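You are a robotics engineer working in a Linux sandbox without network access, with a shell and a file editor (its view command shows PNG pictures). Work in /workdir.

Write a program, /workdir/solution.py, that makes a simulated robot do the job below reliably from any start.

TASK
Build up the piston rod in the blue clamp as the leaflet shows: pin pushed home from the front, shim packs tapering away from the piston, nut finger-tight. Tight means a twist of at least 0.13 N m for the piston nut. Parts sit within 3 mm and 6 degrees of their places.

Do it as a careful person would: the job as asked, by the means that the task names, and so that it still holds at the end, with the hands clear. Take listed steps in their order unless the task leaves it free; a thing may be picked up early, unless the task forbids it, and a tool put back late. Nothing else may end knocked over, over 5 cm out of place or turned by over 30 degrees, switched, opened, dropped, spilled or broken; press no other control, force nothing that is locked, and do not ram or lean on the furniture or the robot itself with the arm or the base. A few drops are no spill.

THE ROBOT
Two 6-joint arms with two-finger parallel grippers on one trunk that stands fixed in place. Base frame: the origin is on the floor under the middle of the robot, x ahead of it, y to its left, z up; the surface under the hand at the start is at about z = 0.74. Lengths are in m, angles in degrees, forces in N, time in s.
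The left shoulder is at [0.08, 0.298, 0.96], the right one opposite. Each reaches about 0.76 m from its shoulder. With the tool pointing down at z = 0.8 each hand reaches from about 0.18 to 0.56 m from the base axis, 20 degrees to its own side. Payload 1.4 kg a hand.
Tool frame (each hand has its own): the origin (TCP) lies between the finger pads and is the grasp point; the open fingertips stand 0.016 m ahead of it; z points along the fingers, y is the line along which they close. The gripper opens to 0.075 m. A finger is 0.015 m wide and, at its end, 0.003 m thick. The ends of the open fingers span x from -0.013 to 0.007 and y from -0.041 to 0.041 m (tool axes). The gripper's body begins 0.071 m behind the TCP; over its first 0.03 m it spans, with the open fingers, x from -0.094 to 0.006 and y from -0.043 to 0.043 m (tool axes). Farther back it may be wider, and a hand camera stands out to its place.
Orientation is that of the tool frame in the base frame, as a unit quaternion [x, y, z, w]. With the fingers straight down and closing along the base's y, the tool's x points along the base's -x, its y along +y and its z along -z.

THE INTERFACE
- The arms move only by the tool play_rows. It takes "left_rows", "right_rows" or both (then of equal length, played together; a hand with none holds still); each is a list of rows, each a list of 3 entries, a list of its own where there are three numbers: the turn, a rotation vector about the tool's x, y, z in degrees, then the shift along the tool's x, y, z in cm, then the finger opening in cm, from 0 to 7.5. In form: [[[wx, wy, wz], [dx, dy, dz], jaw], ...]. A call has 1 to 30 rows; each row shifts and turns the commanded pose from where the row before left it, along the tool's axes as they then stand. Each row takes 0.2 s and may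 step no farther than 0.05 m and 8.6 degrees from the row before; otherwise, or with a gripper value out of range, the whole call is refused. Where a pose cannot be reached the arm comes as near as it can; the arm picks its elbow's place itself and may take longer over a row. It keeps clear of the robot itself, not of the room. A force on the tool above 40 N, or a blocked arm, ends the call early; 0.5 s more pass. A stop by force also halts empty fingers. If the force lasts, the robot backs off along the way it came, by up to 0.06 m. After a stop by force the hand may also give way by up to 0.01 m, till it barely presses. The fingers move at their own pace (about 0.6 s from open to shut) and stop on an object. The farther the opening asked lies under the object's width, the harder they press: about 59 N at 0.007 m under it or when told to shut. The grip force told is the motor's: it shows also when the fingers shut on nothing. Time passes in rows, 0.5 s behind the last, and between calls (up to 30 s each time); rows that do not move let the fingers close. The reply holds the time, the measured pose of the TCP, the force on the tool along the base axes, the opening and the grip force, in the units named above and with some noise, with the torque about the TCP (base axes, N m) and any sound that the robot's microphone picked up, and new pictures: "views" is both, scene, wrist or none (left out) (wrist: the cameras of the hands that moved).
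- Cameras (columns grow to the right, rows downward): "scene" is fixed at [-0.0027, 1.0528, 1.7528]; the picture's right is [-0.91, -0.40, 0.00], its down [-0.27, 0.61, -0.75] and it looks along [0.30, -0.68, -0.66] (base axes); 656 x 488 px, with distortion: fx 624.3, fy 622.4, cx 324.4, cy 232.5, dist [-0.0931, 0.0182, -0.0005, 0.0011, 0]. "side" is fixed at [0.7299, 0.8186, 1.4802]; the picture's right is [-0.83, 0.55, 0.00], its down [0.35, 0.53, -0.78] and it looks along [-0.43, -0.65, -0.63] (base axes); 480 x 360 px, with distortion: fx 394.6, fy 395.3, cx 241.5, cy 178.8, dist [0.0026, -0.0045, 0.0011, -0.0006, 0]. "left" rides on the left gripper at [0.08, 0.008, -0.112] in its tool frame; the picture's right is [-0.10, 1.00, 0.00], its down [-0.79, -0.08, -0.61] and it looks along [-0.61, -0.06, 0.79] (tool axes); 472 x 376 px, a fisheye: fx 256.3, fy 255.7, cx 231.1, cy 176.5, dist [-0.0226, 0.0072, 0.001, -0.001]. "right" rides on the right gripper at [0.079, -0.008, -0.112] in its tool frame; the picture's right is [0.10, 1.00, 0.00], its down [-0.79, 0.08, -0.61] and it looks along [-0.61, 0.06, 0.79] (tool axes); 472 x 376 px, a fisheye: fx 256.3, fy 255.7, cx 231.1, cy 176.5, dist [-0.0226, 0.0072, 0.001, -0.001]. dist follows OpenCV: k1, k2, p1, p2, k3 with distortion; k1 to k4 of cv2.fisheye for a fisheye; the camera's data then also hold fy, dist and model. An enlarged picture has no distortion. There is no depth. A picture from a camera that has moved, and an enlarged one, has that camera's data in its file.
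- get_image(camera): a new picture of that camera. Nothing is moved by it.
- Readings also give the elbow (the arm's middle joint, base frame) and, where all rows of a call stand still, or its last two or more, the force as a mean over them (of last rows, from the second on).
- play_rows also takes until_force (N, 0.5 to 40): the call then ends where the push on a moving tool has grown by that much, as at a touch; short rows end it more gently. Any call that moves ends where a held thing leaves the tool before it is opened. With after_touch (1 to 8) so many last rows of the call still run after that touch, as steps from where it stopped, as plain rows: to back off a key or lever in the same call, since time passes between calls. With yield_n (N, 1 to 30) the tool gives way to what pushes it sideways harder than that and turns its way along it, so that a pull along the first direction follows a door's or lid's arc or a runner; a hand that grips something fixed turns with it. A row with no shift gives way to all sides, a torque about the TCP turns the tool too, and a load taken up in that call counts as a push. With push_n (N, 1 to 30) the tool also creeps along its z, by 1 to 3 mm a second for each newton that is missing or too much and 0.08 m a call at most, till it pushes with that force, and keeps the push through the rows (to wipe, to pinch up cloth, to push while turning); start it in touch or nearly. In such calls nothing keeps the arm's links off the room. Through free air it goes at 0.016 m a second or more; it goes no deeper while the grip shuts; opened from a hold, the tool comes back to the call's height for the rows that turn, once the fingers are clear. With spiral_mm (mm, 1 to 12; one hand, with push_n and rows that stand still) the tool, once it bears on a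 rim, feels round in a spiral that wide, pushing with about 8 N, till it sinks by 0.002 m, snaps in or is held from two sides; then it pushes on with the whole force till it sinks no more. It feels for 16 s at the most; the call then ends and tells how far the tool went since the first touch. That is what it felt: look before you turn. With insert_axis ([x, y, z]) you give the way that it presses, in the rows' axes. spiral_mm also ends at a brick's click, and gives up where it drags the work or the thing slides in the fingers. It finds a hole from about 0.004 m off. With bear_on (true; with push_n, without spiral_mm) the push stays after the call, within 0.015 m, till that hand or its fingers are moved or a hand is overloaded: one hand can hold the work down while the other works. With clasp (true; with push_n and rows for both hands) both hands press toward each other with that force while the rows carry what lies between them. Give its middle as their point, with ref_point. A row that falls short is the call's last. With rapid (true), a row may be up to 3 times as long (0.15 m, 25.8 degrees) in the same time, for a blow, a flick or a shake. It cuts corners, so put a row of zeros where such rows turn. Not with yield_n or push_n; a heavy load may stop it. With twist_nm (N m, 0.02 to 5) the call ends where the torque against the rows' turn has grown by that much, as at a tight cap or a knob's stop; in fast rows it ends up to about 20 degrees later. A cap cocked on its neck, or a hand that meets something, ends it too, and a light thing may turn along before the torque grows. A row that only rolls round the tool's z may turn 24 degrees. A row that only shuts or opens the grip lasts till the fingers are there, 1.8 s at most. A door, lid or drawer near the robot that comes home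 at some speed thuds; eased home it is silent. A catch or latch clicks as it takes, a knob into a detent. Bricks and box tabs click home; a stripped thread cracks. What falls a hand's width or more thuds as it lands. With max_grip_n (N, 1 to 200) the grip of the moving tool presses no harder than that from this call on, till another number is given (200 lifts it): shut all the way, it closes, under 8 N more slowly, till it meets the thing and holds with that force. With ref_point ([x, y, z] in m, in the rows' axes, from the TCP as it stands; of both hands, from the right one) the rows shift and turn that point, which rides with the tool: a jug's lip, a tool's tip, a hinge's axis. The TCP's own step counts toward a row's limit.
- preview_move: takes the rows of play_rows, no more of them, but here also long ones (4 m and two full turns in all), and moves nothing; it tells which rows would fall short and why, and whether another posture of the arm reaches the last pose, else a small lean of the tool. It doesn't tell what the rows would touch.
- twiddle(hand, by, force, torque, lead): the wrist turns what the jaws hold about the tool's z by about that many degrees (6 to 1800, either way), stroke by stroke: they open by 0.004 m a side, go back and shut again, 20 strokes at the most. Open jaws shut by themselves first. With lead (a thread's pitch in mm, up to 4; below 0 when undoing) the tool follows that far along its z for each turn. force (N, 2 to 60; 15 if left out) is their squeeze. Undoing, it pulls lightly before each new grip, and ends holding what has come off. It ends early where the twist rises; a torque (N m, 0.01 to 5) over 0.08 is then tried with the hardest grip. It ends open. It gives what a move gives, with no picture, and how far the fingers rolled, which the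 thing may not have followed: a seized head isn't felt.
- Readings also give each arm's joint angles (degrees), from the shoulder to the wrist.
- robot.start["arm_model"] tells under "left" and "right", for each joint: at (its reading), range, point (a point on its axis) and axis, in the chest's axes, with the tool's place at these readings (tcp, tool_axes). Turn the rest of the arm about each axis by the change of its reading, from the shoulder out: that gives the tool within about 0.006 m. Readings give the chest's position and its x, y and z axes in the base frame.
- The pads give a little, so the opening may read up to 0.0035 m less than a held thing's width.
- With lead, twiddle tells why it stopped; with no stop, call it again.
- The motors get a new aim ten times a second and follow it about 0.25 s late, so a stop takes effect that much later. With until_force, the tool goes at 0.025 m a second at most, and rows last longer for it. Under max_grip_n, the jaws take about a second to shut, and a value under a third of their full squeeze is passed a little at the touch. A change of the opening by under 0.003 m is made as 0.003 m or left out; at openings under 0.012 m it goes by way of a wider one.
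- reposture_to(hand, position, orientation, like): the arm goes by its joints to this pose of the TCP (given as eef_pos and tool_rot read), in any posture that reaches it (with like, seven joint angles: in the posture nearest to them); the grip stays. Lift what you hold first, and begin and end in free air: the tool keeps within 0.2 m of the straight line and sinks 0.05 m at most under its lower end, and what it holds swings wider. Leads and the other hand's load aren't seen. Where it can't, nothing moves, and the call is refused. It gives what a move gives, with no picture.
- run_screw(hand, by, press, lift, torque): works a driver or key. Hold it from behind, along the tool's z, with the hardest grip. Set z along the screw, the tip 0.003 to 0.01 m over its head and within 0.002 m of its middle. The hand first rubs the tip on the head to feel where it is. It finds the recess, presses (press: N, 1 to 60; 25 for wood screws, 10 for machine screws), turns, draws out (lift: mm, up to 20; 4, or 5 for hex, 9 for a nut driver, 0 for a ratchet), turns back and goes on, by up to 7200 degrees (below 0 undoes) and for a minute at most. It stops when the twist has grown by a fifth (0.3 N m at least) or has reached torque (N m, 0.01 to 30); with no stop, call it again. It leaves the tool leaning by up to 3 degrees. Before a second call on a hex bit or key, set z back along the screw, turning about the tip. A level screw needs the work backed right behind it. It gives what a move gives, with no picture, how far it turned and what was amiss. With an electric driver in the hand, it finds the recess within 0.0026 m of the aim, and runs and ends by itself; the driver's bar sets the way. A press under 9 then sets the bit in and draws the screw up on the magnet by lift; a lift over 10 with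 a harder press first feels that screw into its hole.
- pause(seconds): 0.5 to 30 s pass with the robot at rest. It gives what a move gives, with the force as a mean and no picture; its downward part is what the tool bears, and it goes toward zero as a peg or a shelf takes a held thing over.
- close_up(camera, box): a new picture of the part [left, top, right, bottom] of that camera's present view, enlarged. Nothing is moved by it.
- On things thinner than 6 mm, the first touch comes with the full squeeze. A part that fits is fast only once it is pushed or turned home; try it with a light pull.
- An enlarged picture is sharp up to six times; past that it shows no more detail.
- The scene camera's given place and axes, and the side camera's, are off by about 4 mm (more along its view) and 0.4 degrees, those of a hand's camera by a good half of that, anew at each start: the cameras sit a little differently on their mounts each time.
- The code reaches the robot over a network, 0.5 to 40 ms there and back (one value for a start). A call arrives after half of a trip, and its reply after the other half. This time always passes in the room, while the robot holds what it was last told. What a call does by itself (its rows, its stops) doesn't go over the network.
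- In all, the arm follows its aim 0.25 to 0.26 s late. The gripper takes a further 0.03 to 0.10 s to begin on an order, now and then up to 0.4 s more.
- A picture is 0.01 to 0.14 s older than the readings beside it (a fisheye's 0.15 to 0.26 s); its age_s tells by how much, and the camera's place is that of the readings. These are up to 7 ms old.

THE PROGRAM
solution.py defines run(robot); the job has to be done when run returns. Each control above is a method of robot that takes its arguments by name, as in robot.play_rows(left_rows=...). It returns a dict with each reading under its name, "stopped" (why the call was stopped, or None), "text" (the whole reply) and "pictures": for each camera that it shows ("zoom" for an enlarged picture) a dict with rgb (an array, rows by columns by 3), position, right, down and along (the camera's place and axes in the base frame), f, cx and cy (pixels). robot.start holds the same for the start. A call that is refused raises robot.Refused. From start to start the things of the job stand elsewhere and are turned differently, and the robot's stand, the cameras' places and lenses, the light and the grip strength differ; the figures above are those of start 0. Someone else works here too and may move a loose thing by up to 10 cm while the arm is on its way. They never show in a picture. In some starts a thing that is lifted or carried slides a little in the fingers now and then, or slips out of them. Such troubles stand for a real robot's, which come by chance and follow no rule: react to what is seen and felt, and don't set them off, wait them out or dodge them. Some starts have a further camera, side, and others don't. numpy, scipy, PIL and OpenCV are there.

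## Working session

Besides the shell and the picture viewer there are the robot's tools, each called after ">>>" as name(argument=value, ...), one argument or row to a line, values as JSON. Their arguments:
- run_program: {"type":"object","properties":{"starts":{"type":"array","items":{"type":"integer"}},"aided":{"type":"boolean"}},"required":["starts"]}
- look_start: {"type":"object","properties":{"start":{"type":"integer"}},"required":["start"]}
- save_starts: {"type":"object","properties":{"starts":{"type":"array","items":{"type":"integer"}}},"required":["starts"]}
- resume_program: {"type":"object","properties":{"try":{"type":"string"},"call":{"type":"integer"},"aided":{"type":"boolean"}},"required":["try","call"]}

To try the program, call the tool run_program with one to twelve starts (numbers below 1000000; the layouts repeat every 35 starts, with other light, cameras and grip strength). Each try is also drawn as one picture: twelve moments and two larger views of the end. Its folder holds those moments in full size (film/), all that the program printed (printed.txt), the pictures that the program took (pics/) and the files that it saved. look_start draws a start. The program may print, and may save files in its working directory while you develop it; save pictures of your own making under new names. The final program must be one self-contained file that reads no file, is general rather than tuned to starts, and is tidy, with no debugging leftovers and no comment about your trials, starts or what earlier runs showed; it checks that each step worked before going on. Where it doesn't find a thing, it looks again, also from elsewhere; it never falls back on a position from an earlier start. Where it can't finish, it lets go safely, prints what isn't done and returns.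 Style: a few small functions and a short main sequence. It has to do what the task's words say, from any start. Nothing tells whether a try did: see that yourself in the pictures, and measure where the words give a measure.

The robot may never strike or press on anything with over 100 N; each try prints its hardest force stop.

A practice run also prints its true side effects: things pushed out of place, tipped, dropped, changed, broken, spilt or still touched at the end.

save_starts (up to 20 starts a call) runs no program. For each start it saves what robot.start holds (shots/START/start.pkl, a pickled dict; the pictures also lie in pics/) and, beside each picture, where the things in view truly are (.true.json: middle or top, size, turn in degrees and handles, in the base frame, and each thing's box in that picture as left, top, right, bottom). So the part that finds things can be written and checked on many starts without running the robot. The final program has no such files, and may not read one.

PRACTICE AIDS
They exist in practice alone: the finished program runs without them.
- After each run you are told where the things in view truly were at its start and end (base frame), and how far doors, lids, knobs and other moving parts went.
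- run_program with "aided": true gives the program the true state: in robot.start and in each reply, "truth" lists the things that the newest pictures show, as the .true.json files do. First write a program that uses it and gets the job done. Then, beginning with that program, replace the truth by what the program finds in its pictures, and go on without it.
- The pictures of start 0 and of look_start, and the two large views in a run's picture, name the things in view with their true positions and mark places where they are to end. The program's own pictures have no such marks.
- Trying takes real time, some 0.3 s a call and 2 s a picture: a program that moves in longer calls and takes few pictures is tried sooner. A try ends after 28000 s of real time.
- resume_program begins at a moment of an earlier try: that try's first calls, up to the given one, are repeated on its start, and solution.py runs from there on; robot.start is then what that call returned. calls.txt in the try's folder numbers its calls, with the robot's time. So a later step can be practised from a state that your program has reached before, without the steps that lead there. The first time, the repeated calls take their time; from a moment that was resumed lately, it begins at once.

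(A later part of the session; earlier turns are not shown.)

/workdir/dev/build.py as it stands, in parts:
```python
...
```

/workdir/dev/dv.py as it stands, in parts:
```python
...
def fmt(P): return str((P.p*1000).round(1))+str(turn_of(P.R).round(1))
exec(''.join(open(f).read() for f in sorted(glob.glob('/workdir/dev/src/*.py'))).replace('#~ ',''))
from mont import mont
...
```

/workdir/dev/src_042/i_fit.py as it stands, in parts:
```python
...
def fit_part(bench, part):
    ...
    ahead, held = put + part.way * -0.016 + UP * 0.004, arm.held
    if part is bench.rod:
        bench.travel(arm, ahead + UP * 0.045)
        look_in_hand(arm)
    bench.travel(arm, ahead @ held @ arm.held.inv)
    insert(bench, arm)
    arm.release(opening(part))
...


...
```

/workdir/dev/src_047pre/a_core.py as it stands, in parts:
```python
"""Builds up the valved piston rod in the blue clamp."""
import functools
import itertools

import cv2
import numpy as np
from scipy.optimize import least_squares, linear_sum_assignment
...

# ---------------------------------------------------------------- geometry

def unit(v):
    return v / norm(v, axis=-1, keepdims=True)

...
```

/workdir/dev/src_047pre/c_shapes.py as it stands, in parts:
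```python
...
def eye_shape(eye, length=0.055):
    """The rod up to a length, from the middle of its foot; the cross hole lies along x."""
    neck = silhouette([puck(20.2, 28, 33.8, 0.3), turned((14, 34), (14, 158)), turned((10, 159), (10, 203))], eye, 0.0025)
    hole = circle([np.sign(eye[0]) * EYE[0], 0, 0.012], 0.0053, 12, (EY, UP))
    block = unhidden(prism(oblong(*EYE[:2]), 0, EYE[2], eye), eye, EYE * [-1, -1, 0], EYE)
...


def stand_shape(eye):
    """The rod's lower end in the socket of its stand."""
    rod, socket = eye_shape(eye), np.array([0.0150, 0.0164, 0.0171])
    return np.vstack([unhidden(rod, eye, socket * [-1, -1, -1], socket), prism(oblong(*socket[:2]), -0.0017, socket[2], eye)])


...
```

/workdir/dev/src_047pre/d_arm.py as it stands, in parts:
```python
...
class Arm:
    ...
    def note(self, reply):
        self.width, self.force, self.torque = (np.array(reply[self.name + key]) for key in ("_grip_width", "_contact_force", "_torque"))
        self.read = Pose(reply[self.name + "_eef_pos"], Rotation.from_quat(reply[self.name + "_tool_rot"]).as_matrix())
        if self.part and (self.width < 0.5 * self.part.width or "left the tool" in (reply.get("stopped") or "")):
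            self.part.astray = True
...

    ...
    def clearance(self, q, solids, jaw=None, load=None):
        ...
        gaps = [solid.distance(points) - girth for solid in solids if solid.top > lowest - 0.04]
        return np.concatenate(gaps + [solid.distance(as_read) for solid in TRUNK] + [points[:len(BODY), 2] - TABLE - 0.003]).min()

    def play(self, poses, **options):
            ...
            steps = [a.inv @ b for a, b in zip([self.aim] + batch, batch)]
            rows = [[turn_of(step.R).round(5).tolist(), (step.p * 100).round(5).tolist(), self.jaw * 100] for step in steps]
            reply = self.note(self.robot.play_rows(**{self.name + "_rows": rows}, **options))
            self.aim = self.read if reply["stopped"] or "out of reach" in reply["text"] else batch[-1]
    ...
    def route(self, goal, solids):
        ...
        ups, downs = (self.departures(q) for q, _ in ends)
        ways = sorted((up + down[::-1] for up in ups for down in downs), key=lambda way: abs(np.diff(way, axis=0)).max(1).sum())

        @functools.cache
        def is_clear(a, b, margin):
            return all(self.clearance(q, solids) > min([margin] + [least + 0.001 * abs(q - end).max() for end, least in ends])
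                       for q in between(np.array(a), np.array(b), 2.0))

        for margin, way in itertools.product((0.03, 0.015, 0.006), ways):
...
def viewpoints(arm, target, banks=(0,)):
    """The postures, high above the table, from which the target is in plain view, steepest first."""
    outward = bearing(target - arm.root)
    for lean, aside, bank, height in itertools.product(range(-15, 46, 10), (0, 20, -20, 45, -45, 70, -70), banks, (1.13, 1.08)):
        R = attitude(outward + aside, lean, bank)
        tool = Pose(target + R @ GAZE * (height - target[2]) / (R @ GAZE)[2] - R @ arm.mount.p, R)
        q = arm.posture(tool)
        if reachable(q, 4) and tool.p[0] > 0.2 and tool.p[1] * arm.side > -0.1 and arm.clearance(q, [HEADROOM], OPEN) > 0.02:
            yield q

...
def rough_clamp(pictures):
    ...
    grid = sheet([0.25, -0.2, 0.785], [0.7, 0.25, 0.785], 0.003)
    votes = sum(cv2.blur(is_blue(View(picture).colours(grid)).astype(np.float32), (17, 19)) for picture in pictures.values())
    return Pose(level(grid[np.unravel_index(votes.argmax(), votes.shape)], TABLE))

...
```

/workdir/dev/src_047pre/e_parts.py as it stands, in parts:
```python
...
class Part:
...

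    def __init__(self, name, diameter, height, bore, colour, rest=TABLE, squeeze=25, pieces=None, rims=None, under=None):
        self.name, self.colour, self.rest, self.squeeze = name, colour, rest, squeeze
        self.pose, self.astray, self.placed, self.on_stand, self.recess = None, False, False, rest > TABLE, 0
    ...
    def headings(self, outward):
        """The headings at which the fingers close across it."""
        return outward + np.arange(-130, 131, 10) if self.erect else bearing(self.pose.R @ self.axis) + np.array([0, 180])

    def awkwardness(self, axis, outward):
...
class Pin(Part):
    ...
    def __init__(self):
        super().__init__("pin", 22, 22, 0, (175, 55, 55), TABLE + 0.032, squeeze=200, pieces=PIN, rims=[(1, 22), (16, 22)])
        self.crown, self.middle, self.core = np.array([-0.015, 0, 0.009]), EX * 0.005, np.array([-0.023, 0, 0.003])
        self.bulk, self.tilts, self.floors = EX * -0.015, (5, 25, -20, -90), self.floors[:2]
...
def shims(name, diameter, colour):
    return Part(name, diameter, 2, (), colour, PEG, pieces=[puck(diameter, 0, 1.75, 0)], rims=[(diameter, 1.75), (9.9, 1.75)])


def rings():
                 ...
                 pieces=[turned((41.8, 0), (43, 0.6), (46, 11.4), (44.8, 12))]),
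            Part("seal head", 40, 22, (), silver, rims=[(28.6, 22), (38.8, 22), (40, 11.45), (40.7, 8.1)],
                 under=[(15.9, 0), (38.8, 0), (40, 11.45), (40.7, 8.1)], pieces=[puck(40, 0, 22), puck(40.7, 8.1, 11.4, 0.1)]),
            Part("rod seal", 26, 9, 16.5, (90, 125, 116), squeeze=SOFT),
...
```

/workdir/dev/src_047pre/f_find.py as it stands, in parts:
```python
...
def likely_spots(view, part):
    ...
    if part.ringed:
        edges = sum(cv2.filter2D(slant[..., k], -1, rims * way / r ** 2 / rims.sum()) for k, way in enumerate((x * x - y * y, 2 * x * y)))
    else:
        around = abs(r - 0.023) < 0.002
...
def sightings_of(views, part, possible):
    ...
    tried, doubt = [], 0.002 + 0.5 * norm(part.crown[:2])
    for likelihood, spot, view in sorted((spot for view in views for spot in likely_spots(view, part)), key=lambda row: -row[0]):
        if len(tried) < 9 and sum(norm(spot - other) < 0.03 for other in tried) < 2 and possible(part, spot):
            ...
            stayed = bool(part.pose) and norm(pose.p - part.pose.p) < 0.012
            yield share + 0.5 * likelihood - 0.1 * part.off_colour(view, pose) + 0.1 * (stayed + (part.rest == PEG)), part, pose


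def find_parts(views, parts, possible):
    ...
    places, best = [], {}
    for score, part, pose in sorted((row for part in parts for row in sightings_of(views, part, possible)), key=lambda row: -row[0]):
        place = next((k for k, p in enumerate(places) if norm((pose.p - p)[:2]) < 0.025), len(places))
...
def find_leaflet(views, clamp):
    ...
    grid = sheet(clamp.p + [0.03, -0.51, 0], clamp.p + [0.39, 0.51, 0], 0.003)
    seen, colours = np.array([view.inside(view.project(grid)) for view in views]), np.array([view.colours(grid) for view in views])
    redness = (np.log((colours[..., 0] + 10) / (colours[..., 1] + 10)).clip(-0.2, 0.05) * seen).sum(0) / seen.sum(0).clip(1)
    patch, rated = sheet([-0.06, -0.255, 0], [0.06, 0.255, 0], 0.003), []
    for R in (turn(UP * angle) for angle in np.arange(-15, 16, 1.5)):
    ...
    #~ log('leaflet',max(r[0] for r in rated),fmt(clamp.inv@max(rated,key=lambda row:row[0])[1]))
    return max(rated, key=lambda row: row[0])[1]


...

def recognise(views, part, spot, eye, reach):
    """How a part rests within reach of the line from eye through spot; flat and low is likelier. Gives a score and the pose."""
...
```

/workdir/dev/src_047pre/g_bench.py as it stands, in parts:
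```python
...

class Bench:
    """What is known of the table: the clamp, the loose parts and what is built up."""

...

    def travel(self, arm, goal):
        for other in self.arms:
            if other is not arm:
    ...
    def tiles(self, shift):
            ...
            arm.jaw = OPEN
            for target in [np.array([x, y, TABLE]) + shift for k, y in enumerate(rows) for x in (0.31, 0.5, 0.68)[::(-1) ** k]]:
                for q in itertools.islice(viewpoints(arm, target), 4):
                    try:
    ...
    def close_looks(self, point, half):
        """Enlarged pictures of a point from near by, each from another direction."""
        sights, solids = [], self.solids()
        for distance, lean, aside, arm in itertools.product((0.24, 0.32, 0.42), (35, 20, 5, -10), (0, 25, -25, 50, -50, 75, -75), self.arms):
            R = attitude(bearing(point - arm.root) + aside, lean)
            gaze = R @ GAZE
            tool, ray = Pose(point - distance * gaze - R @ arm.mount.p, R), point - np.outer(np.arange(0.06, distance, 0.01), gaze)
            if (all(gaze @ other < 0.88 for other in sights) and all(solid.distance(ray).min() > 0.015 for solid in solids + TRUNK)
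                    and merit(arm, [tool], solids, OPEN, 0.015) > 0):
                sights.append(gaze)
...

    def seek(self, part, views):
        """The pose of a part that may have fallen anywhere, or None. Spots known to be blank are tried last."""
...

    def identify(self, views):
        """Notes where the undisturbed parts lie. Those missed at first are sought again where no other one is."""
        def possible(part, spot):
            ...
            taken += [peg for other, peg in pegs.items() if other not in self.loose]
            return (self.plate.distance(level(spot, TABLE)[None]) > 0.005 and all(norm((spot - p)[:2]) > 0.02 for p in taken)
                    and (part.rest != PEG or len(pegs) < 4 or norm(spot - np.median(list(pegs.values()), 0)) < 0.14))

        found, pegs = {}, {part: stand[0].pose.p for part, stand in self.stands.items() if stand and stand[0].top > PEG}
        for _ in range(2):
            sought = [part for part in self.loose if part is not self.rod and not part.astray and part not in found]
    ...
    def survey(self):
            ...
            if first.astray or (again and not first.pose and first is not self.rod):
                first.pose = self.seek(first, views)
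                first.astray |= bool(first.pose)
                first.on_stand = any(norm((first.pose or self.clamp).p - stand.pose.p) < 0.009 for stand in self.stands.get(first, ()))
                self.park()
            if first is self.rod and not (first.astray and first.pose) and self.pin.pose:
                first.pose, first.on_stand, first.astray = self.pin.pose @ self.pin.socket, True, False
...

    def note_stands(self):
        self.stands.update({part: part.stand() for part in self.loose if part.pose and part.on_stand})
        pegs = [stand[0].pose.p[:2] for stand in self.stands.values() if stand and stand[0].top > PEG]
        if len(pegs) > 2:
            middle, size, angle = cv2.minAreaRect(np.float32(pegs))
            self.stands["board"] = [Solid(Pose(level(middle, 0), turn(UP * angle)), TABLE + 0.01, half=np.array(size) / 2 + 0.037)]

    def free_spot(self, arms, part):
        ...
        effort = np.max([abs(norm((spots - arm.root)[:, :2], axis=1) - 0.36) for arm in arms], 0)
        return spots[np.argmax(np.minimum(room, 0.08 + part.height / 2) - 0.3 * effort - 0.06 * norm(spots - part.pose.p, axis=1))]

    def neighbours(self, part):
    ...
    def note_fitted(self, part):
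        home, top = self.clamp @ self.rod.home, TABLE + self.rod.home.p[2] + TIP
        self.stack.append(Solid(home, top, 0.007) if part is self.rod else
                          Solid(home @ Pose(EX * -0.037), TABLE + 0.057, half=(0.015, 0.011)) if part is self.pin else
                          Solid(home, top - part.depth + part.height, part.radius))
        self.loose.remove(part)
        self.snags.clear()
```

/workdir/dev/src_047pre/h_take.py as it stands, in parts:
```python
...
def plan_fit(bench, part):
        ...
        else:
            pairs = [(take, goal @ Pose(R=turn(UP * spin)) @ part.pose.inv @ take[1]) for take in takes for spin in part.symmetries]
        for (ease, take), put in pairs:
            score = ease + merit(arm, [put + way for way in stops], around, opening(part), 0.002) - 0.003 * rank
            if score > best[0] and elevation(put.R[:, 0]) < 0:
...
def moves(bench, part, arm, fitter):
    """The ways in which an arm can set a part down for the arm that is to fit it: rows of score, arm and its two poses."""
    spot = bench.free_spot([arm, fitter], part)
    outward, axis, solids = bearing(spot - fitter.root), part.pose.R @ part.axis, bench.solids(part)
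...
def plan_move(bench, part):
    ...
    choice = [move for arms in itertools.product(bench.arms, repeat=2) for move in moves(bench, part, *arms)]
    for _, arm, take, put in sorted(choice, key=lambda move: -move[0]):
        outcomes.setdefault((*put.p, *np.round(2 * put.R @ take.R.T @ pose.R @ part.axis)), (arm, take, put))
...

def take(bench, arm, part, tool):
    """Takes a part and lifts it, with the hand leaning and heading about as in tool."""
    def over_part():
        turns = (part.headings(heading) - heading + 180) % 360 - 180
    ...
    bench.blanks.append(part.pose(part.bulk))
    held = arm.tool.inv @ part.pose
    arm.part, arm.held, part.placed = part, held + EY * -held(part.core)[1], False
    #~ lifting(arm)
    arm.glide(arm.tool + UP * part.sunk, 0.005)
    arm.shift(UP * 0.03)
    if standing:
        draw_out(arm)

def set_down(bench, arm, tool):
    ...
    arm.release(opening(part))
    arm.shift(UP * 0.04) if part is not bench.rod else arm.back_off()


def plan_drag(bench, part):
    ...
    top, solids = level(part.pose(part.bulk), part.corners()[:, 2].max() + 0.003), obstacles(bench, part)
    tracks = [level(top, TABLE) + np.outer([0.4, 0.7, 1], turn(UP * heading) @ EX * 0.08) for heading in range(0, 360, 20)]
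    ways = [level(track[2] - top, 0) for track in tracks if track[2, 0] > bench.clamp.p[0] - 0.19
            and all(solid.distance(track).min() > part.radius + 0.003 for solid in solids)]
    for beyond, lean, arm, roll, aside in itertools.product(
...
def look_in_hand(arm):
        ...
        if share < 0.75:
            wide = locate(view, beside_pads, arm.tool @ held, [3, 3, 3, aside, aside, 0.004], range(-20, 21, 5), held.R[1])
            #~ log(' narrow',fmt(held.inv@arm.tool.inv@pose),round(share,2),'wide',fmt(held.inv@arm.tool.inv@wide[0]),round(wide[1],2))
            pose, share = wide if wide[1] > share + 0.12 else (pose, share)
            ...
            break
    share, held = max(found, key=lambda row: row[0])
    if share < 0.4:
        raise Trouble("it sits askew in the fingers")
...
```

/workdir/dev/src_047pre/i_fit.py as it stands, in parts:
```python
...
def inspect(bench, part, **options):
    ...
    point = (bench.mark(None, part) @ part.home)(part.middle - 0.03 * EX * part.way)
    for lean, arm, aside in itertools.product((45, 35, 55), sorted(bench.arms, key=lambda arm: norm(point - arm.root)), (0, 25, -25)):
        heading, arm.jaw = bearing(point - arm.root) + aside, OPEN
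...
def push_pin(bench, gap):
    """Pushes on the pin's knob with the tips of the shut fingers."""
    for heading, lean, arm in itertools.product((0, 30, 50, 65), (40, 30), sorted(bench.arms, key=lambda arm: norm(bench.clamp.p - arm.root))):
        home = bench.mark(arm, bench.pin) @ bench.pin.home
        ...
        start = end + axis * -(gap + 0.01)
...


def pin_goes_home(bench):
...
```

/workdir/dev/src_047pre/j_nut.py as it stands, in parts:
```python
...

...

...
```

```bash
cd /workdir/dev; cat > /tmp/e1.py <<'E'
import sys; sys.path.insert(0,'/workdir/dev')
from ed import sub
sub('a_core.py',
('''"""Builds up the valved piston rod in the blue clamp."""''',
'''"""Builds up the valved piston rod in the blue clamp.

The arms are first calibrated on views of the clamp, and the table is surveyed from above. Each part is then
taken, lined up by the hand camera, slid into place and looked at; what goes astray is sought and fitted anew.
Last, the nut is turned down till it is tight.
"""'''),
('''

# ---------------------------------------------------------------- geometry
''','''

def best_first(rows):
    """Rows that begin with a score, in falling order."""
    return sorted(rows, key=lambda row: -row[0])


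# ---------------------------------------------------------------- geometry
'''))
sub('c_shapes.py',
('''    neck = silhouette([puck(20.2, 28, 33.8, 0.3), turned((14, 34), (14, 158)), turned((10, 159), (10, 203))], eye, 0.0025)
''','''    pieces = [puck(20.2, 28, 33.8, 0.3), turned((14, 34), (14, 158)), turned((10, 159), (10, 203))]
    neck = silhouette(pieces, eye, 0.0025)
'''),
('''    rod, socket = eye_shape(eye), np.array([0.0150, 0.0164, 0.0171])
    return np.vstack([unhidden(rod, eye, socket * [-1, -1, -1], socket), prism(oblong(*socket[:2]), -0.0017, socket[2], eye)])
''','''    socket = np.array([0.0150, 0.0164, 0.0171])
    rod = unhidden(eye_shape(eye), eye, -socket, socket)
    return np.vstack([rod, prism(oblong(*socket[:2]), -0.0017, socket[2], eye)])
'''))
sub('d_arm.py',
('''        self.width, self.force, self.torque = (np.array(reply[self.name + key]) for key in ("_grip_width", "_contact_force", "_torque"))
        self.read = Pose(reply[self.name + "_eef_pos"], Rotation.from_quat(reply[self.name + "_tool_rot"]).as_matrix())
''','''        keys = "_grip_width", "_contact_force", "_torque", "_eef_pos", "_tool_rot"
        self.width, self.force, self.torque, position, rotation = (np.array(reply[self.name + key]) for key in keys)
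        self.read = Pose(position, Rotation.from_quat(rotation).as_matrix())
'''),
('''        return np.concatenate(gaps + [solid.distance(as_read) for solid in TRUNK] + [points[:len(BODY), 2] - TABLE - 0.003]).min()
''','''        gaps += [solid.distance(as_read) for solid in TRUNK] + [points[:len(BODY), 2] - TABLE - 0.003]
        return np.concatenate(gaps).min()
'''),
('''            rows = [[turn_of(step.R).round(5).tolist(), (step.p * 100).round(5).tolist(), self.jaw * 100] for step in steps]
''','''            rows = [[turn_of(s.R).round(5).tolist(), (s.p * 100).round(5).tolist(), self.jaw * 100] for s in steps]
'''),
('''        ways = sorted((up + down[::-1] for up in ups for down in downs), key=lambda way: abs(np.diff(way, axis=0)).max(1).sum())
''','''        ways = [up + down[::-1] for up in ups for down in downs]
        ways.sort(key=lambda way: abs(np.diff(way, axis=0)).max(1).sum())

        def needed(q, margin):
            return min([margin] + [least + 0.001 * abs(q - end).max() for end, least in ends])
'''),
('''            return all(self.clearance(q, solids) > min([margin] + [least + 0.001 * abs(q - end).max() for end, least in ends])
                       for q in between(np.array(a), np.array(b), 2.0))
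''','''            return all(self.clearance(q, solids) > needed(q, margin) for q in between(np.array(a), np.array(b), 2.0))
'''),
('''    outward = bearing(target - arm.root)
    for lean, aside, bank, height in itertools.product(range(-15, 46, 10), (0, 20, -20, 45, -45, 70, -70), banks, (1.13, 1.08)):
''','''    outward, asides = bearing(target - arm.root), (0, 20, -20, 45, -45, 70, -70)
    for lean, aside, bank, height in itertools.product(range(-15, 46, 10), asides, banks, (1.13, 1.08)):
'''),
('''        q = arm.posture(tool)
        if reachable(q, 4) and tool.p[0] > 0.2 and tool.p[1] * arm.side > -0.1 and arm.clearance(q, [HEADROOM], OPEN) > 0.02:
''','''        q, on_its_side = arm.posture(tool), tool.p[0] > 0.2 and tool.p[1] * arm.side > -0.1
        if on_its_side and reachable(q, 4) and arm.clearance(q, [HEADROOM], OPEN) > 0.02:
'''),
('''    votes = sum(cv2.blur(is_blue(View(picture).colours(grid)).astype(np.float32), (17, 19)) for picture in pictures.values())
''','''    blue = [is_blue(View(picture).colours(grid)) for picture in pictures.values()]
    votes = cv2.blur(np.sum(blue, 0, np.float32), (17, 19))
'''))
sub('e_parts.py',
('''rest=TABLE, squeeze=25, pieces=None, rims=None, under=None):''','''rest=TABLE, squeeze=25,
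                 pieces=None, rims=None, under=None):'''),
('''        return outward + np.arange(-130, 131, 10) if self.erect else bearing(self.pose.R @ self.axis) + np.array([0, 180])
''','''        if self.erect:
            return outward + np.arange(-130, 131, 10)
        return bearing(self.pose.R @ self.axis) + np.array([0, 180])
'''),
('''TABLE + 0.032, squeeze=200, pieces=PIN, rims''','''TABLE + 0.032, squeeze=200,
                         pieces=PIN, rims'''),
('''    return Part(name, diameter, 2, (), colour, PEG, pieces=[puck(diameter, 0, 1.75, 0)], rims=[(diameter, 1.75), (9.9, 1.75)])
''','''    return Part(name, diameter, 2, (), colour, PEG,
                pieces=[puck(diameter, 0, 1.75, 0)], rims=[(diameter, 1.75), (9.9, 1.75)])
'''),
('''(40.7, 8.1)], pieces=[puck(40, 0, 22)''','''(40.7, 8.1)],
                 pieces=[puck(40, 0, 22)'''))
sub('f_find.py',
('''        edges = sum(cv2.filter2D(slant[..., k], -1, rims * way / r ** 2 / rims.sum()) for k, way in enumerate((x * x - y * y, 2 * x * y)))
''','''        ways = enumerate((x * x - y * y, 2 * x * y))
        edges = sum(cv2.filter2D(slant[..., k], -1, rims * way / r ** 2 / rims.sum()) for k, way in ways)
'''),
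('''in sorted((spot for view in views for spot in likely_spots(view, part)), key=lambda row: -row[0]):''','''in best_first(row for view in views for row in likely_spots(view, part)):'''),
('''            yield share + 0.5 * likelihood - 0.1 * part.off_colour(view, pose) + 0.1 * (stayed + (part.rest == PEG)), part, pose
''','''            hints = stayed + (part.rest == PEG) - part.off_colour(view, pose)
            yield share + 0.5 * likelihood + 0.1 * hints, part, pose
'''),
('''in sorted((row for part in parts for row in sightings_of(views, part, possible)), key=lambda row: -row[0]):''','''in best_first(row for part in parts for row in sightings_of(views, part, possible)):'''),
('''    seen, colours = np.array([view.inside(view.project(grid)) for view in views]), np.array([view.colours(grid) for view in views])
    redness = (np.log((colours[..., 0] + 10) / (colours[..., 1] + 10)).clip(-0.2, 0.05) * seen).sum(0) / seen.sum(0).clip(1)
''','''    seen = np.array([view.inside(view.project(grid)) for view in views])
    colours = np.array([view.colours(grid) for view in views]) + 10
    redness = (np.log(colours[..., 0] / colours[..., 1]).clip(-0.2, 0.05) * seen).sum(0) / seen.sum(0).clip(1)
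'''),
('''    return max(rated, key=lambda row: row[0])[1]
''','''    return best_first(rated)[0][1]
'''),
(('def recognise(',None),'''def tumbled(part, spot, eye, tilt, spin, headings):
    """The poses, at a tilt and at some headings, in which a part may rest on the line from eye through spot."""
    slides = [Pose(part.axis * slide) for slide in np.linspace(-0.07, 0.07, 5) if abs(slide) < 0.9 * part.span]
    for heading, floor in itertools.product(headings, part.floors):
        R = turn(UP * heading) @ turn(EY * tilt) @ turn(part.axis * spin)
        height = part.laid(UP * floor, R)(part.bulk)[2]
        pose = Pose(spot + (eye - spot) * (height - spot[2]) / (eye[2] - spot[2]) - R @ part.bulk, R)
        yield from (pose @ slide for slide in slides)


def confirmed(views, view, part, pose, share):
    """Tries a pose that was found in one view in the others. Gives a score and the pose that they agree on."""
    fits = [(pose, share) if other is view or share < 0.4 else locate(other, part.resting, pose, [1] * 3 + [0.005] * 3)
            for other in views]
    middle = crossing(views, [pose(part.bulk) for pose, _ in fits])
    in_the_air = middle[2] > PEG + part.span
    score = np.mean([share for _, share in fits]) - 0.07 * part.off_colour(view, pose) - 0.1 * in_the_air
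    pose += middle - pose(part.bulk)
    return score, part.righted(pose + UP * max(TABLE - part.corners(pose)[:, 2].min(), 0))


def recognise(views, part, spot, eye, reach):
    """How a part rests within reach of the line from eye through spot; flat is likelier. Gives a score and the pose."""
    found, step, spins = [], min(15, 0.25 / min(part.span, 0.085)), part.all_spins if part.ringed else (0,)
    for view, tilt, spin, half in itertools.product(views, part.tilts, part.rolls, (0, 180)):
        headings, sway = (np.arange(half, half + 180, step), 10) if tilt % 180 else ([half], 1)
        pose = search(view, part.resting, list(tumbled(part, spot, eye, tilt, spin, headings)), reach)
        pose = fit(view, part.resting, pose, [sway, sway, 10] + [0.008] * 3, 9)[0]
        pose, share = locate(view, part.resting, pose, [sway / 2, sway / 2, 5] + [0.002] * 3, spins)
        score, pose = confirmed(views, view, part, pose, share)
        found.append((score + 0.04 * (sway == 1), pose))
        #~ DEBUG.append((tilt,spin,half,np.round([share],2),found[-1]))
    return best_first(found)[0] if found else (0, None)


'''))
sub('g_bench.py',
('''            for target in [np.array([x, y, TABLE]) + shift for k, y in enumerate(rows) for x in (0.31, 0.5, 0.68)[::(-1) ** k]]:
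''','''            zigzag = [[x, y, TABLE] for k, y in enumerate(rows) for x in (0.31, 0.5, 0.68)[::(-1) ** k]]
            for target in np.array(zigzag) + shift:
'''),
('''        sights, solids = [], self.solids()
        for distance, lean, aside, arm in itertools.product((0.24, 0.32, 0.42), (35, 20, 5, -10), (0, 25, -25, 50, -50, 75, -75), self.arms):
''','''        sights, solids, asides = [], self.solids(), (0, 25, -25, 50, -50, 75, -75)
        for distance, lean, aside, arm in itertools.product((0.24, 0.32, 0.42), (35, 20, 5, -10), asides, self.arms):
'''),
('''            tool, ray = Pose(point - distance * gaze - R @ arm.mount.p, R), point - np.outer(np.arange(0.06, distance, 0.01), gaze)
            if (all(gaze @ other < 0.88 for other in sights) and all(solid.distance(ray).min() > 0.015 for solid in solids + TRUNK)
''','''            tool = Pose(point - distance * gaze - R @ arm.mount.p, R)
            ray = point - np.outer(np.arange(0.06, distance, 0.01), gaze)
            if (all(gaze @ other < 0.88 for other in sights)
                    and all(solid.distance(ray).min() > 0.015 for solid in solids + TRUNK)
'''),
(('    def seek(','    def identify('),'''    def suspects(self, part, views):
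        """Where a part may have fallen, and from where that was seen. Spots known to be blank come late."""
        spots = best_first((weight * 0.5 ** sum(norm((spot - blank)[:2]) < 0.018 for blank in self.blanks), spot, eye)
                           for view in views
                           for weight, spot, eye in odd_spots(view, self.first_views[tuple(view.target)], part))
        if part.pose and part is not self.rod:
            spots.insert(1, (0, part.pose(part.bulk), part.pose.p + UP))
        return [(spot, eye) for _, spot, eye in spots]

    def seek(self, part, views):
        """The pose of a part that may have fallen anywhere, or None."""
        others = [other.pose(other.bulk) for other in self.loose if other.pose and other is not part]
        best, tried, part.on_stand = (DOUBTFUL, None), [], False
        for spot, eye in self.suspects(part, views):
            if best[0] < SURE and len(tried) < 6 and all(norm((spot - other)[:2]) > 0.016 for other in tried + others):
                tried.append(spot)
                looks = list(itertools.islice(self.close_looks(spot, 0.04 + part.span), 2))
                for reach in (0.016, 0.034):
                    score, pose = recognise(looks, part, spot, eye, reach) if best[0] < SURE else (0, None)
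                    #~ pose and log(' seek',spot,len(looks),'score %.2f'%score,(pose(part.middle),'tilt %.0f'%(90-elevation(pose.R@part.axis))),now())
                    if score > best[0] and all(norm((pose(part.bulk) - other)[:2]) > 0.006 for other in others):
                        best = score, pose
        self.blanks += tried
        return best[1]

'''),
('''class Bench:
''','''DOUBTFUL, SURE = 0.55, 0.72  # scores of a part that is recognised


class Bench:
'''),
('''            return (self.plate.distance(level(spot, TABLE)[None]) > 0.005 and all(norm((spot - p)[:2]) > 0.02 for p in taken)
                    and (part.rest != PEG or len(pegs) < 4 or norm(spot - np.median(list(pegs.values()), 0)) < 0.14))

        found, pegs = {}, {part: stand[0].pose.p for part, stand in self.stands.items() if stand and stand[0].top > PEG}
''','''            if part.rest == PEG and len(pegs) > 3 and norm(spot - np.median(list(pegs.values()), 0)) > 0.14:
                return False
            off_clamp = self.plate.distance(level(spot, TABLE)[None]) > 0.005
            return off_clamp and all(norm((spot - p)[:2]) > 0.02 for p in taken)

        found, pegs = {}, self.pegs()
'''),
('''                first.pose = self.seek(first, views)
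                first.astray |= bool(first.pose)
                first.on_stand = any(norm((first.pose or self.clamp).p - stand.pose.p) < 0.009 for stand in self.stands.get(first, ()))
                self.park()
''','''                self.track_down(first, views)
'''),
('''    def identify(self, views):
''','''    def track_down(self, part, views):
        """Notes where a stray part has got to."""
        part.pose = self.seek(part, views)
        if part.pose:
            part.astray = True
            part.on_stand = any(norm(part.pose.p - stand.pose.p) < 0.009 for stand in self.stands.get(part, ()))
        self.park()

    def identify(self, views):
'''),
('''    def note_stands(self):
''','''    def pegs(self):
        return {part: stand[0].pose.p for part, stand in self.stands.items() if stand and stand[0].top > PEG}

    def note_stands(self):
'''),
('''        pegs = [stand[0].pose.p[:2] for stand in self.stands.values() if stand and stand[0].top > PEG]
''','''        pegs = [peg[:2] for peg in self.pegs().values()]
'''),
('''            self.stands["board"] = [Solid(Pose(level(middle, 0), turn(UP * angle)), TABLE + 0.01, half=np.array(size) / 2 + 0.037)]
''','''            board = Pose(level(middle, 0), turn(UP * angle))
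            self.stands["board"] = [Solid(board, TABLE + 0.01, half=np.array(size) / 2 + 0.037)]
'''),
('''        return spots[np.argmax(np.minimum(room, 0.08 + part.height / 2) - 0.3 * effort - 0.06 * norm(spots - part.pose.p, axis=1))]
''','''        carry = norm(spots - part.pose.p, axis=1)
        return spots[np.argmax(np.minimum(room, 0.08 + part.height / 2) - 0.3 * effort - 0.06 * carry)]
'''),
('''    def travel(self, arm, goal):
''','''    def nearest_first(self, point):
        return sorted(self.arms, key=lambda arm: norm(point - arm.root))

    def travel(self, arm, goal):
'''),
('''        self.stack.append(Solid(home, top, 0.007) if part is self.rod else
                          Solid(home @ Pose(EX * -0.037), TABLE + 0.057, half=(0.015, 0.011)) if part is self.pin else
                          Solid(home, top - part.depth + part.height, part.radius))
''','''        if part is self.pin:
            self.stack.append(Solid(home @ Pose(EX * -0.037), TABLE + 0.057, half=(0.015, 0.011)))
        else:
            self.stack.append(Solid(home, top + (part.height - part.depth) * part.on_rod, part.radius))
'''))
sub('h_take.py',
('''            pairs = [(take, goal @ Pose(R=turn(UP * spin)) @ part.pose.inv @ take[1]) for take in takes for spin in part.symmetries]
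''','''            pairs = [(take, goal @ Pose(R=turn(UP * spin)) @ part.pose.inv @ take[1])
                     for take in takes for spin in part.symmetries]
'''),
('''    """The ways in which an arm can set a part down for the arm that is to fit it: rows of score, arm and its two poses."""
''','''    """How an arm can set a part down for the arm that is to fit it: rows of score, arm and its two poses."""
'''),
('''in sorted(choice, key=lambda move: -move[0]):''','''in best_first(choice):'''),
('''    tracks = [level(top, TABLE) + np.outer([0.4, 0.7, 1], turn(UP * heading) @ EX * 0.08) for heading in range(0, 360, 20)]
''','''    tracks = [level(top, TABLE) + np.outer([0.4, 0.7, 1], turn(UP * heading) @ EX * 0.08)
              for heading in range(0, 360, 20)]
'''),
('''            wide = locate(view, beside_pads, arm.tool @ held, [3, 3, 3, aside, aside, 0.004], range(-20, 21, 5), held.R[1])
''','''            spread = [3, 3, 3, aside, aside, 0.004]
            wide = locate(view, beside_pads, arm.tool @ held, spread, range(-20, 21, 5), held.R[1])
'''),
('''    share, held = max(found, key=lambda row: row[0])
''','''    share, held = best_first(found)[0]
'''),
('''    arm.shift(UP * 0.04) if part is not bench.rod else arm.back_off()
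''','''    if part is bench.rod:
        arm.back_off()
    else:
        arm.shift(UP * 0.04)
'''),
('''def take(bench, arm, part, tool):
    """Takes a part and lifts it, with the hand leaning and heading about as in tool."""
''','''def lift(arm, part):
    """Notes how a part that was just gripped sits in the hand, and lifts it off what it rests on."""
    held = arm.tool.inv @ part.pose
    arm.part, arm.held, part.placed = part, held + EY * -held(part.core)[1], False
    #~ lifting(arm)
    arm.glide(arm.tool + UP * part.sunk, 0.005)
    arm.shift(UP * 0.03)


def take(bench, arm, part, tool):
    """Takes a part and lifts it, with the hand leaning and heading about as in tool."""
'''),
('''    held = arm.tool.inv @ part.pose
    arm.part, arm.held, part.placed = part, held + EY * -held(part.core)[1], False
    #~ lifting(arm)
    arm.glide(arm.tool + UP * part.sunk, 0.005)
    arm.shift(UP * 0.03)
    if standing:
''','''    lift(arm, part)
    if standing:
'''))
sub('i_fit.py',
('''sorted(bench.arms, key=lambda arm: norm(point - arm.root))''','''bench.nearest_first(point)'''),
('''sorted(bench.arms, key=lambda arm: norm(bench.clamp.p - arm.root))''','''bench.nearest_first(bench.clamp.p)'''),
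('''    """Pushes on the pin's knob with the tips of the shut fingers."""
''','''    """Pushes on the pin's knob with the tips of the shut fingers."""
    all_but_pin = bench.surroundings() + bench.stack[:1] + bench.stack[2:]
'''),
('''bench.surroundings() + bench.stack[:1] + bench.stack[2:], 0.001)''','''all_but_pin, 0.001)'''),
('''            left = arm.slide(end + axis * 0.002, axis, 0.018)
            #~ show(arm,' pushed left %.1f'%(left*1e3),end)
            return arm.shift(axis * -0.02 + UP * 0.03)
''','''            arm.slide(end + axis * 0.002, axis, 0.018)
            #~ show(arm,' pushed',end)
            arm.shift(axis * -0.02 + UP * 0.03)
            return
'''),
('''    """Pushes the pin once, and again while it is seen to stand out. Tells whether it is home."""
    for pushes in range(4):
''','''    """Pushes the pin if that is yet to be done, and while it is seen to stand out. Tells whether it is home."""
    for pushes in range(4):
'''),
('''(pushes and gap < 0.0012)''','''(gap < 0.0012 and (pushes or bench.pin not in bench.loose))'''))
sub('j_nut.py',
(('class Spanner:','    def approach('),'''def plan_strokes(bench):
    """The arm that can best swing round the rod's tip: it, its lean, and the middle and the sweep of its strokes."""
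    for sweep, spare, lean, arm, aside in itertools.product(
            (120, 60), (10, 6, 3), (45, 50, 55, 60), bench.arms, (0, -4, 4)):
        tip = bench.mark(arm, bench.nut).p
        middle = bearing(tip - arm.root) + aside
        if all(reachable(arm.posture(hand_at(tip, middle + sweep * side, lean)), spare) for side in (-0.5, 0, 0.5)):
            return arm, lean, middle, sweep
    raise Trouble("the nut is out of reach")


class Spanner:
    """Turns the nut on the rod by strokes of a leaning hand about the rod's axis."""

    def __init__(self, bench):
        self.bench, self.nut = bench, bench.nut
        self.arm, self.lean, self.middle, self.sweep = plan_strokes(bench)

'''))
E
python3 /tmp/e1.py && cd /workdir && python3 dev/build.py && awk 'length>120{print FNR": "$0}' solution.py; wc -l solution.py; cat dev/t_rec5.py | head -40; cat dev/dv.py
```

```text
1912 solution.py
from t_rec3 import *
from multiprocessing import Pool
cv2.setNumThreads(0)
C=pickle.load(open('/tmp/cases.pk','rb'));seen=set();H=[]
for c in C:
    k=(c['start'],c['name'],tuple((c['spot'][:2]*100).round()))
    if c['true'] and k not in seen and (c['name']=='pin' or (c['name']=='rod' and (c['start'],c['score']) in(('76',.83),('99',.49),('76',.35)))):seen.add(k);H.append(c)
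def go(c):
    out=[];p=part_of(c['name']);vs=[view_of(f) for f in c['fs']];t=time.time()
    for r in (.016,.034):
        s,P=recognise(vs,p,c['spot'],c['eye'],r);m=P(UP*.102 if p.name=='rod' else EX*.009 if p.name=='pin' else p.middle)
        out.append('%.2f d%.0f t%.0f'%(s,norm(m-c['truth'][0])*1e3 if c['truth'] else -1,90-elevation(P.R@p.axis))+(' roll %.0f'%elevation(P.R[:,0]))*(p.name=='rod'))
        if s>.72:break
    return c['start'],c['name'],c['truth'][1],c['score'],out,round(time.time()-t),c['fs'][0].split('/')[-1][:4]
with Pool(2) as P:
    for r in P.imap(go,H):print(*r,flush=True)
import glob,pickle,sys,time
from PIL import Image
DEBUG=[]
TAG=['']
def log(*a):pass
def now():return ''
def show(*a):pass
def fmt(P): return str((P.p*1000).round(1))+str(turn_of(P.R).round(1))
exec(''.join(open(f).read() for f in sorted(glob.glob('/workdir/dev/src/*.py'))).replace('#~ ',''))
from mont import mont
np.set_printoptions(precision=4,suppress=True,linewidth=200)
def load(n):
    d=pickle.load(open(n if n.startswith('/') else '/workdir/runs/'+n+'.pkl','rb'))
    if 'pic' in d and d['pic']['rgb'].ndim<3:d['pic']['rgb']=cv2.imdecode(d['pic']['rgb'],1)
    return d
def drawn(view,*pairs):
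    im=(255*(view.rgb/255)**.75).astype(np.uint8)
    for k,(shape,pose) in enumerate(pairs):
        for u in traced(view,shape,pose)[1]:cv2.circle(im,(int(u[0]*16),int(u[1]*16)),15,[(255,0,0),(0,255,0),(255,255,0)][k%3],-1,shift=4)
    return im

def view_of(n):
    d=load(n);v=View(d['pic'],Pose(*d['cam']));v.d=d;v.tool=Pose(*d['tool'])
    if 'clear' in d:v.clear=np.unpackbits(d['clear'])[:v.clear.size].reshape(v.clear.shape)
    return v
def files(run,pat): return sorted(glob.glob(f'/workdir/runs/{run}/{pat}.pkl') or glob.glob(f'/workdir/runs/{run}*/{pat}.pkl'))
def measure(v,shape,pose,w=3):
    pts,px,nn=traced(v,shape,pose);st=np.arange(-w,w+.01,.25)
    e=contrast(v,px[:,None]+st[:,None]*nn[:,None],nn[:,None]*.7);k=e.argmax(1)
    return st[k],e.max(1),px
def multi(views,make,x0,pose0,scale,rigid=False,its=6,w0=8,tilt=.3):
    """fits shape parameters x and one pose per view (or one for all)"""
    x=np.array(x0,float);poses=list(pose0);n=len(x)
    for w in np.geomspace(w0,1.5,its):
        rows=[];rhs=[]
        for i,v in enumerate(views):
            sh=make(x);pts,px,nn=traced(v,sh,poses[i]);g,c,_=measure(v,sh,poses[i],w);wt=np.clip((c-.15)/.5,0,1)/(1+(g/(.5*w))**2)*(abs(g)<w-.3)
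            J=np.zeros((len(px),n+6*len(views)))
            for k in range(n):
                y=x.copy();y[k]+=.15;p2,q2,n2=traced(v,make(y),poses[i]);j=np.argmin(norm(px[:,None]-q2[None],axis=-1)+20*(1-abs(nn@n2.T)),1)
                J[:,k]=np.clip(((q2[j]-px)*(n2[j]*np.sign((n2[j]*nn).sum(1))[:,None]+nn)/2).sum(1)/.15,-20,20)
            P=poses[i];mv=[np.cross(a,pts-P.p)*np.pi/180 for a in np.eye(3)]+list(np.eye(3)*.001);o=n+(0 if rigid else 6*i)
            J[:,o:o+6]=np.array([((v.project(pts+1e-3*m)-px)*nn).sum(1)*1e3 for m in mv]).T
            rows.append(J*wt[:,None]);rhs.append(g*wt)
        A=np.vstack(rows);b=np.concatenate(rhs);D=np.r_[1/np.array(scale,float),np.tile([1/tilt,1/tilt,.1,.05,.05,.05],len(views))]
        d=np.linalg.lstsq(np.vstack([A,np.diag(D)]),np.r_[b,D*np.r_[np.array(x0)-x,np.zeros(6*len(views))]],rcond=None)[0];x=x+d[:n]
        for i in range(len(views)):
            e=d[n+(0 if rigid else 6*i):][:6];poses[i]=Pose(poses[i].p+e[3:]*.001,turn(e[:3])@poses[i].R)
    return x,poses,np.sqrt(np.mean((b-A@d)**2))
def bench_of(pat):
    e,n,L=pickle.load(open(glob.glob('/workdir/runs/'+pat)[0],'rb'));seen={}
    def dec(o):
        if isinstance(o,tuple) and len(o)==4 and isinstance(o[0],str) and o[0]=='@':
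            if o[2] not in seen:
                x=seen[o[2]]=object.__new__(globals()[o[1]]);x.__dict__.update({k:dec(v) for k,v in o[3].items()})
            return seen[o[2]]
        if isinstance(o,tuple) and len(o)==2 and isinstance(o[0],str) and o[0]=='%':return {dec(k):dec(v) for k,v in o[1]}
        if isinstance(o,(list,tuple)):return type(o)(dec(v) for v in o)
        return o
    b=dec(e);b.__dict__.setdefault("leaflet",b.clamp+EX*.2)
    for a,l in zip(b.arms,L):a.lens=l
    return b
```

```bash
cd /workdir/dev; ls /tmp/cases.pk && timeout 500 python3 t_rec5.py 2>&1 | tail -15; python3 - <<'E'
import sys; sys.path.insert(0,'/workdir/dev')
from dv import *
import glob
for f in sorted(glob.glob('/workdir/shots/*/start.pkl'))[:4]:
    print(rough_clamp(pickle.load(open(f,'rb'))['pictures']).p)
E
```

```text
/tmp/cases.pk
14 pin 48 0.38 ['0.48 d5 t98', '0.60 d7 t78'] 62 0239
15 pin 53 0.8 ['0.80 d10 t90'] 31 0221
19 pin 164 0.74 ['0.75 d14 t90'] 30 0221
5 pin 159 0.78 ['0.68 d6 t91', '0.79 d6 t89'] 62 0218
76 rod 95 0.35 ['0.67 d16 t98 roll -81', '0.82 d15 t96 roll -83'] 33 0188
76 rod 90 0.83 ['0.56 d21 t83 roll -20', '0.82 d2 t90 roll -79'] 35 0287
99 rod 92 0.49 ['0.56 d16 t92 roll -0', '0.47 d35 t86 roll -14'] 37 0563
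201 pin 112 0.61 ['0.62 d5 t92', '0.70 d5 t89'] 61 0245
203 pin 88 0.85 ['0.84 d4 t90'] 30 0228
204 pin 90 0.7 ['0.76 d4 t3'] 29 0238
205 pin 158 0.78 ['0.79 d7 t90'] 28 0233
206 pin 157 0.86 ['0.86 d7 t92'] 29 0230
207 pin 77 0.78 ['0.79 d2 t90'] 29 0367
208 pin 52 0.84 ['0.84 d6 t90'] 24 0340
209 pin 21 0.81 ['0.82 d8 t90'] 24 0233
[0.472 0.073 0.74 ]
[ 0.433 -0.062  0.74 ]
[0.565 0.025 0.74 ]
[ 0.46  -0.026  0.74 ]
```

```bash
cd /workdir/dev; sed -e 's/^COUNT,P_DROP,P_PIN,P_ROD,P_SLIDE=.*/COUNT,P_DROP,P_PIN,P_ROD,P_SLIDE=3,1.,.15,.55,.1/' -e 's/\[:max(COUNT-len(far),0)\])+far))/[:max(COUNT-len(far),0)])+far+list(rng.permutation([1,2,3])[:2])))/' z5.py > z6.py; diff z5.py z6.py; cd ..; python3 dev/build.py z6.py; cp -r dev/src dev/src_047
```

```text
2c2
< COUNT,P_DROP,P_PIN,P_ROD,P_SLIDE=6,1.,.35,.35,.15
---
> COUNT,P_DROP,P_PIN,P_ROD,P_SLIDE=3,1.,.15,.55,.1
36c36
<     rest=bench.loose[2:];far=[k for k,p in enumerate(rest) if p.pose and not plan_fit(bench,p)];_dropped.update(rest[k] for k in far);chosen=[rest[k] for k in sorted(set(list(rng.permutation(len(rest))[:max(COUNT-len(far),0)])+far))]
---
>     rest=bench.loose[2:];far=[k for k,p in enumerate(rest) if p.pose and not plan_fit(bench,p)];_dropped.update(rest[k] for k in far);chosen=[rest[k] for k in sorted(set(list(rng.permutation(len(rest))[:max(COUNT-len(far),0)])+far+list(rng.permutation([1,2,3])[:2])))]
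```

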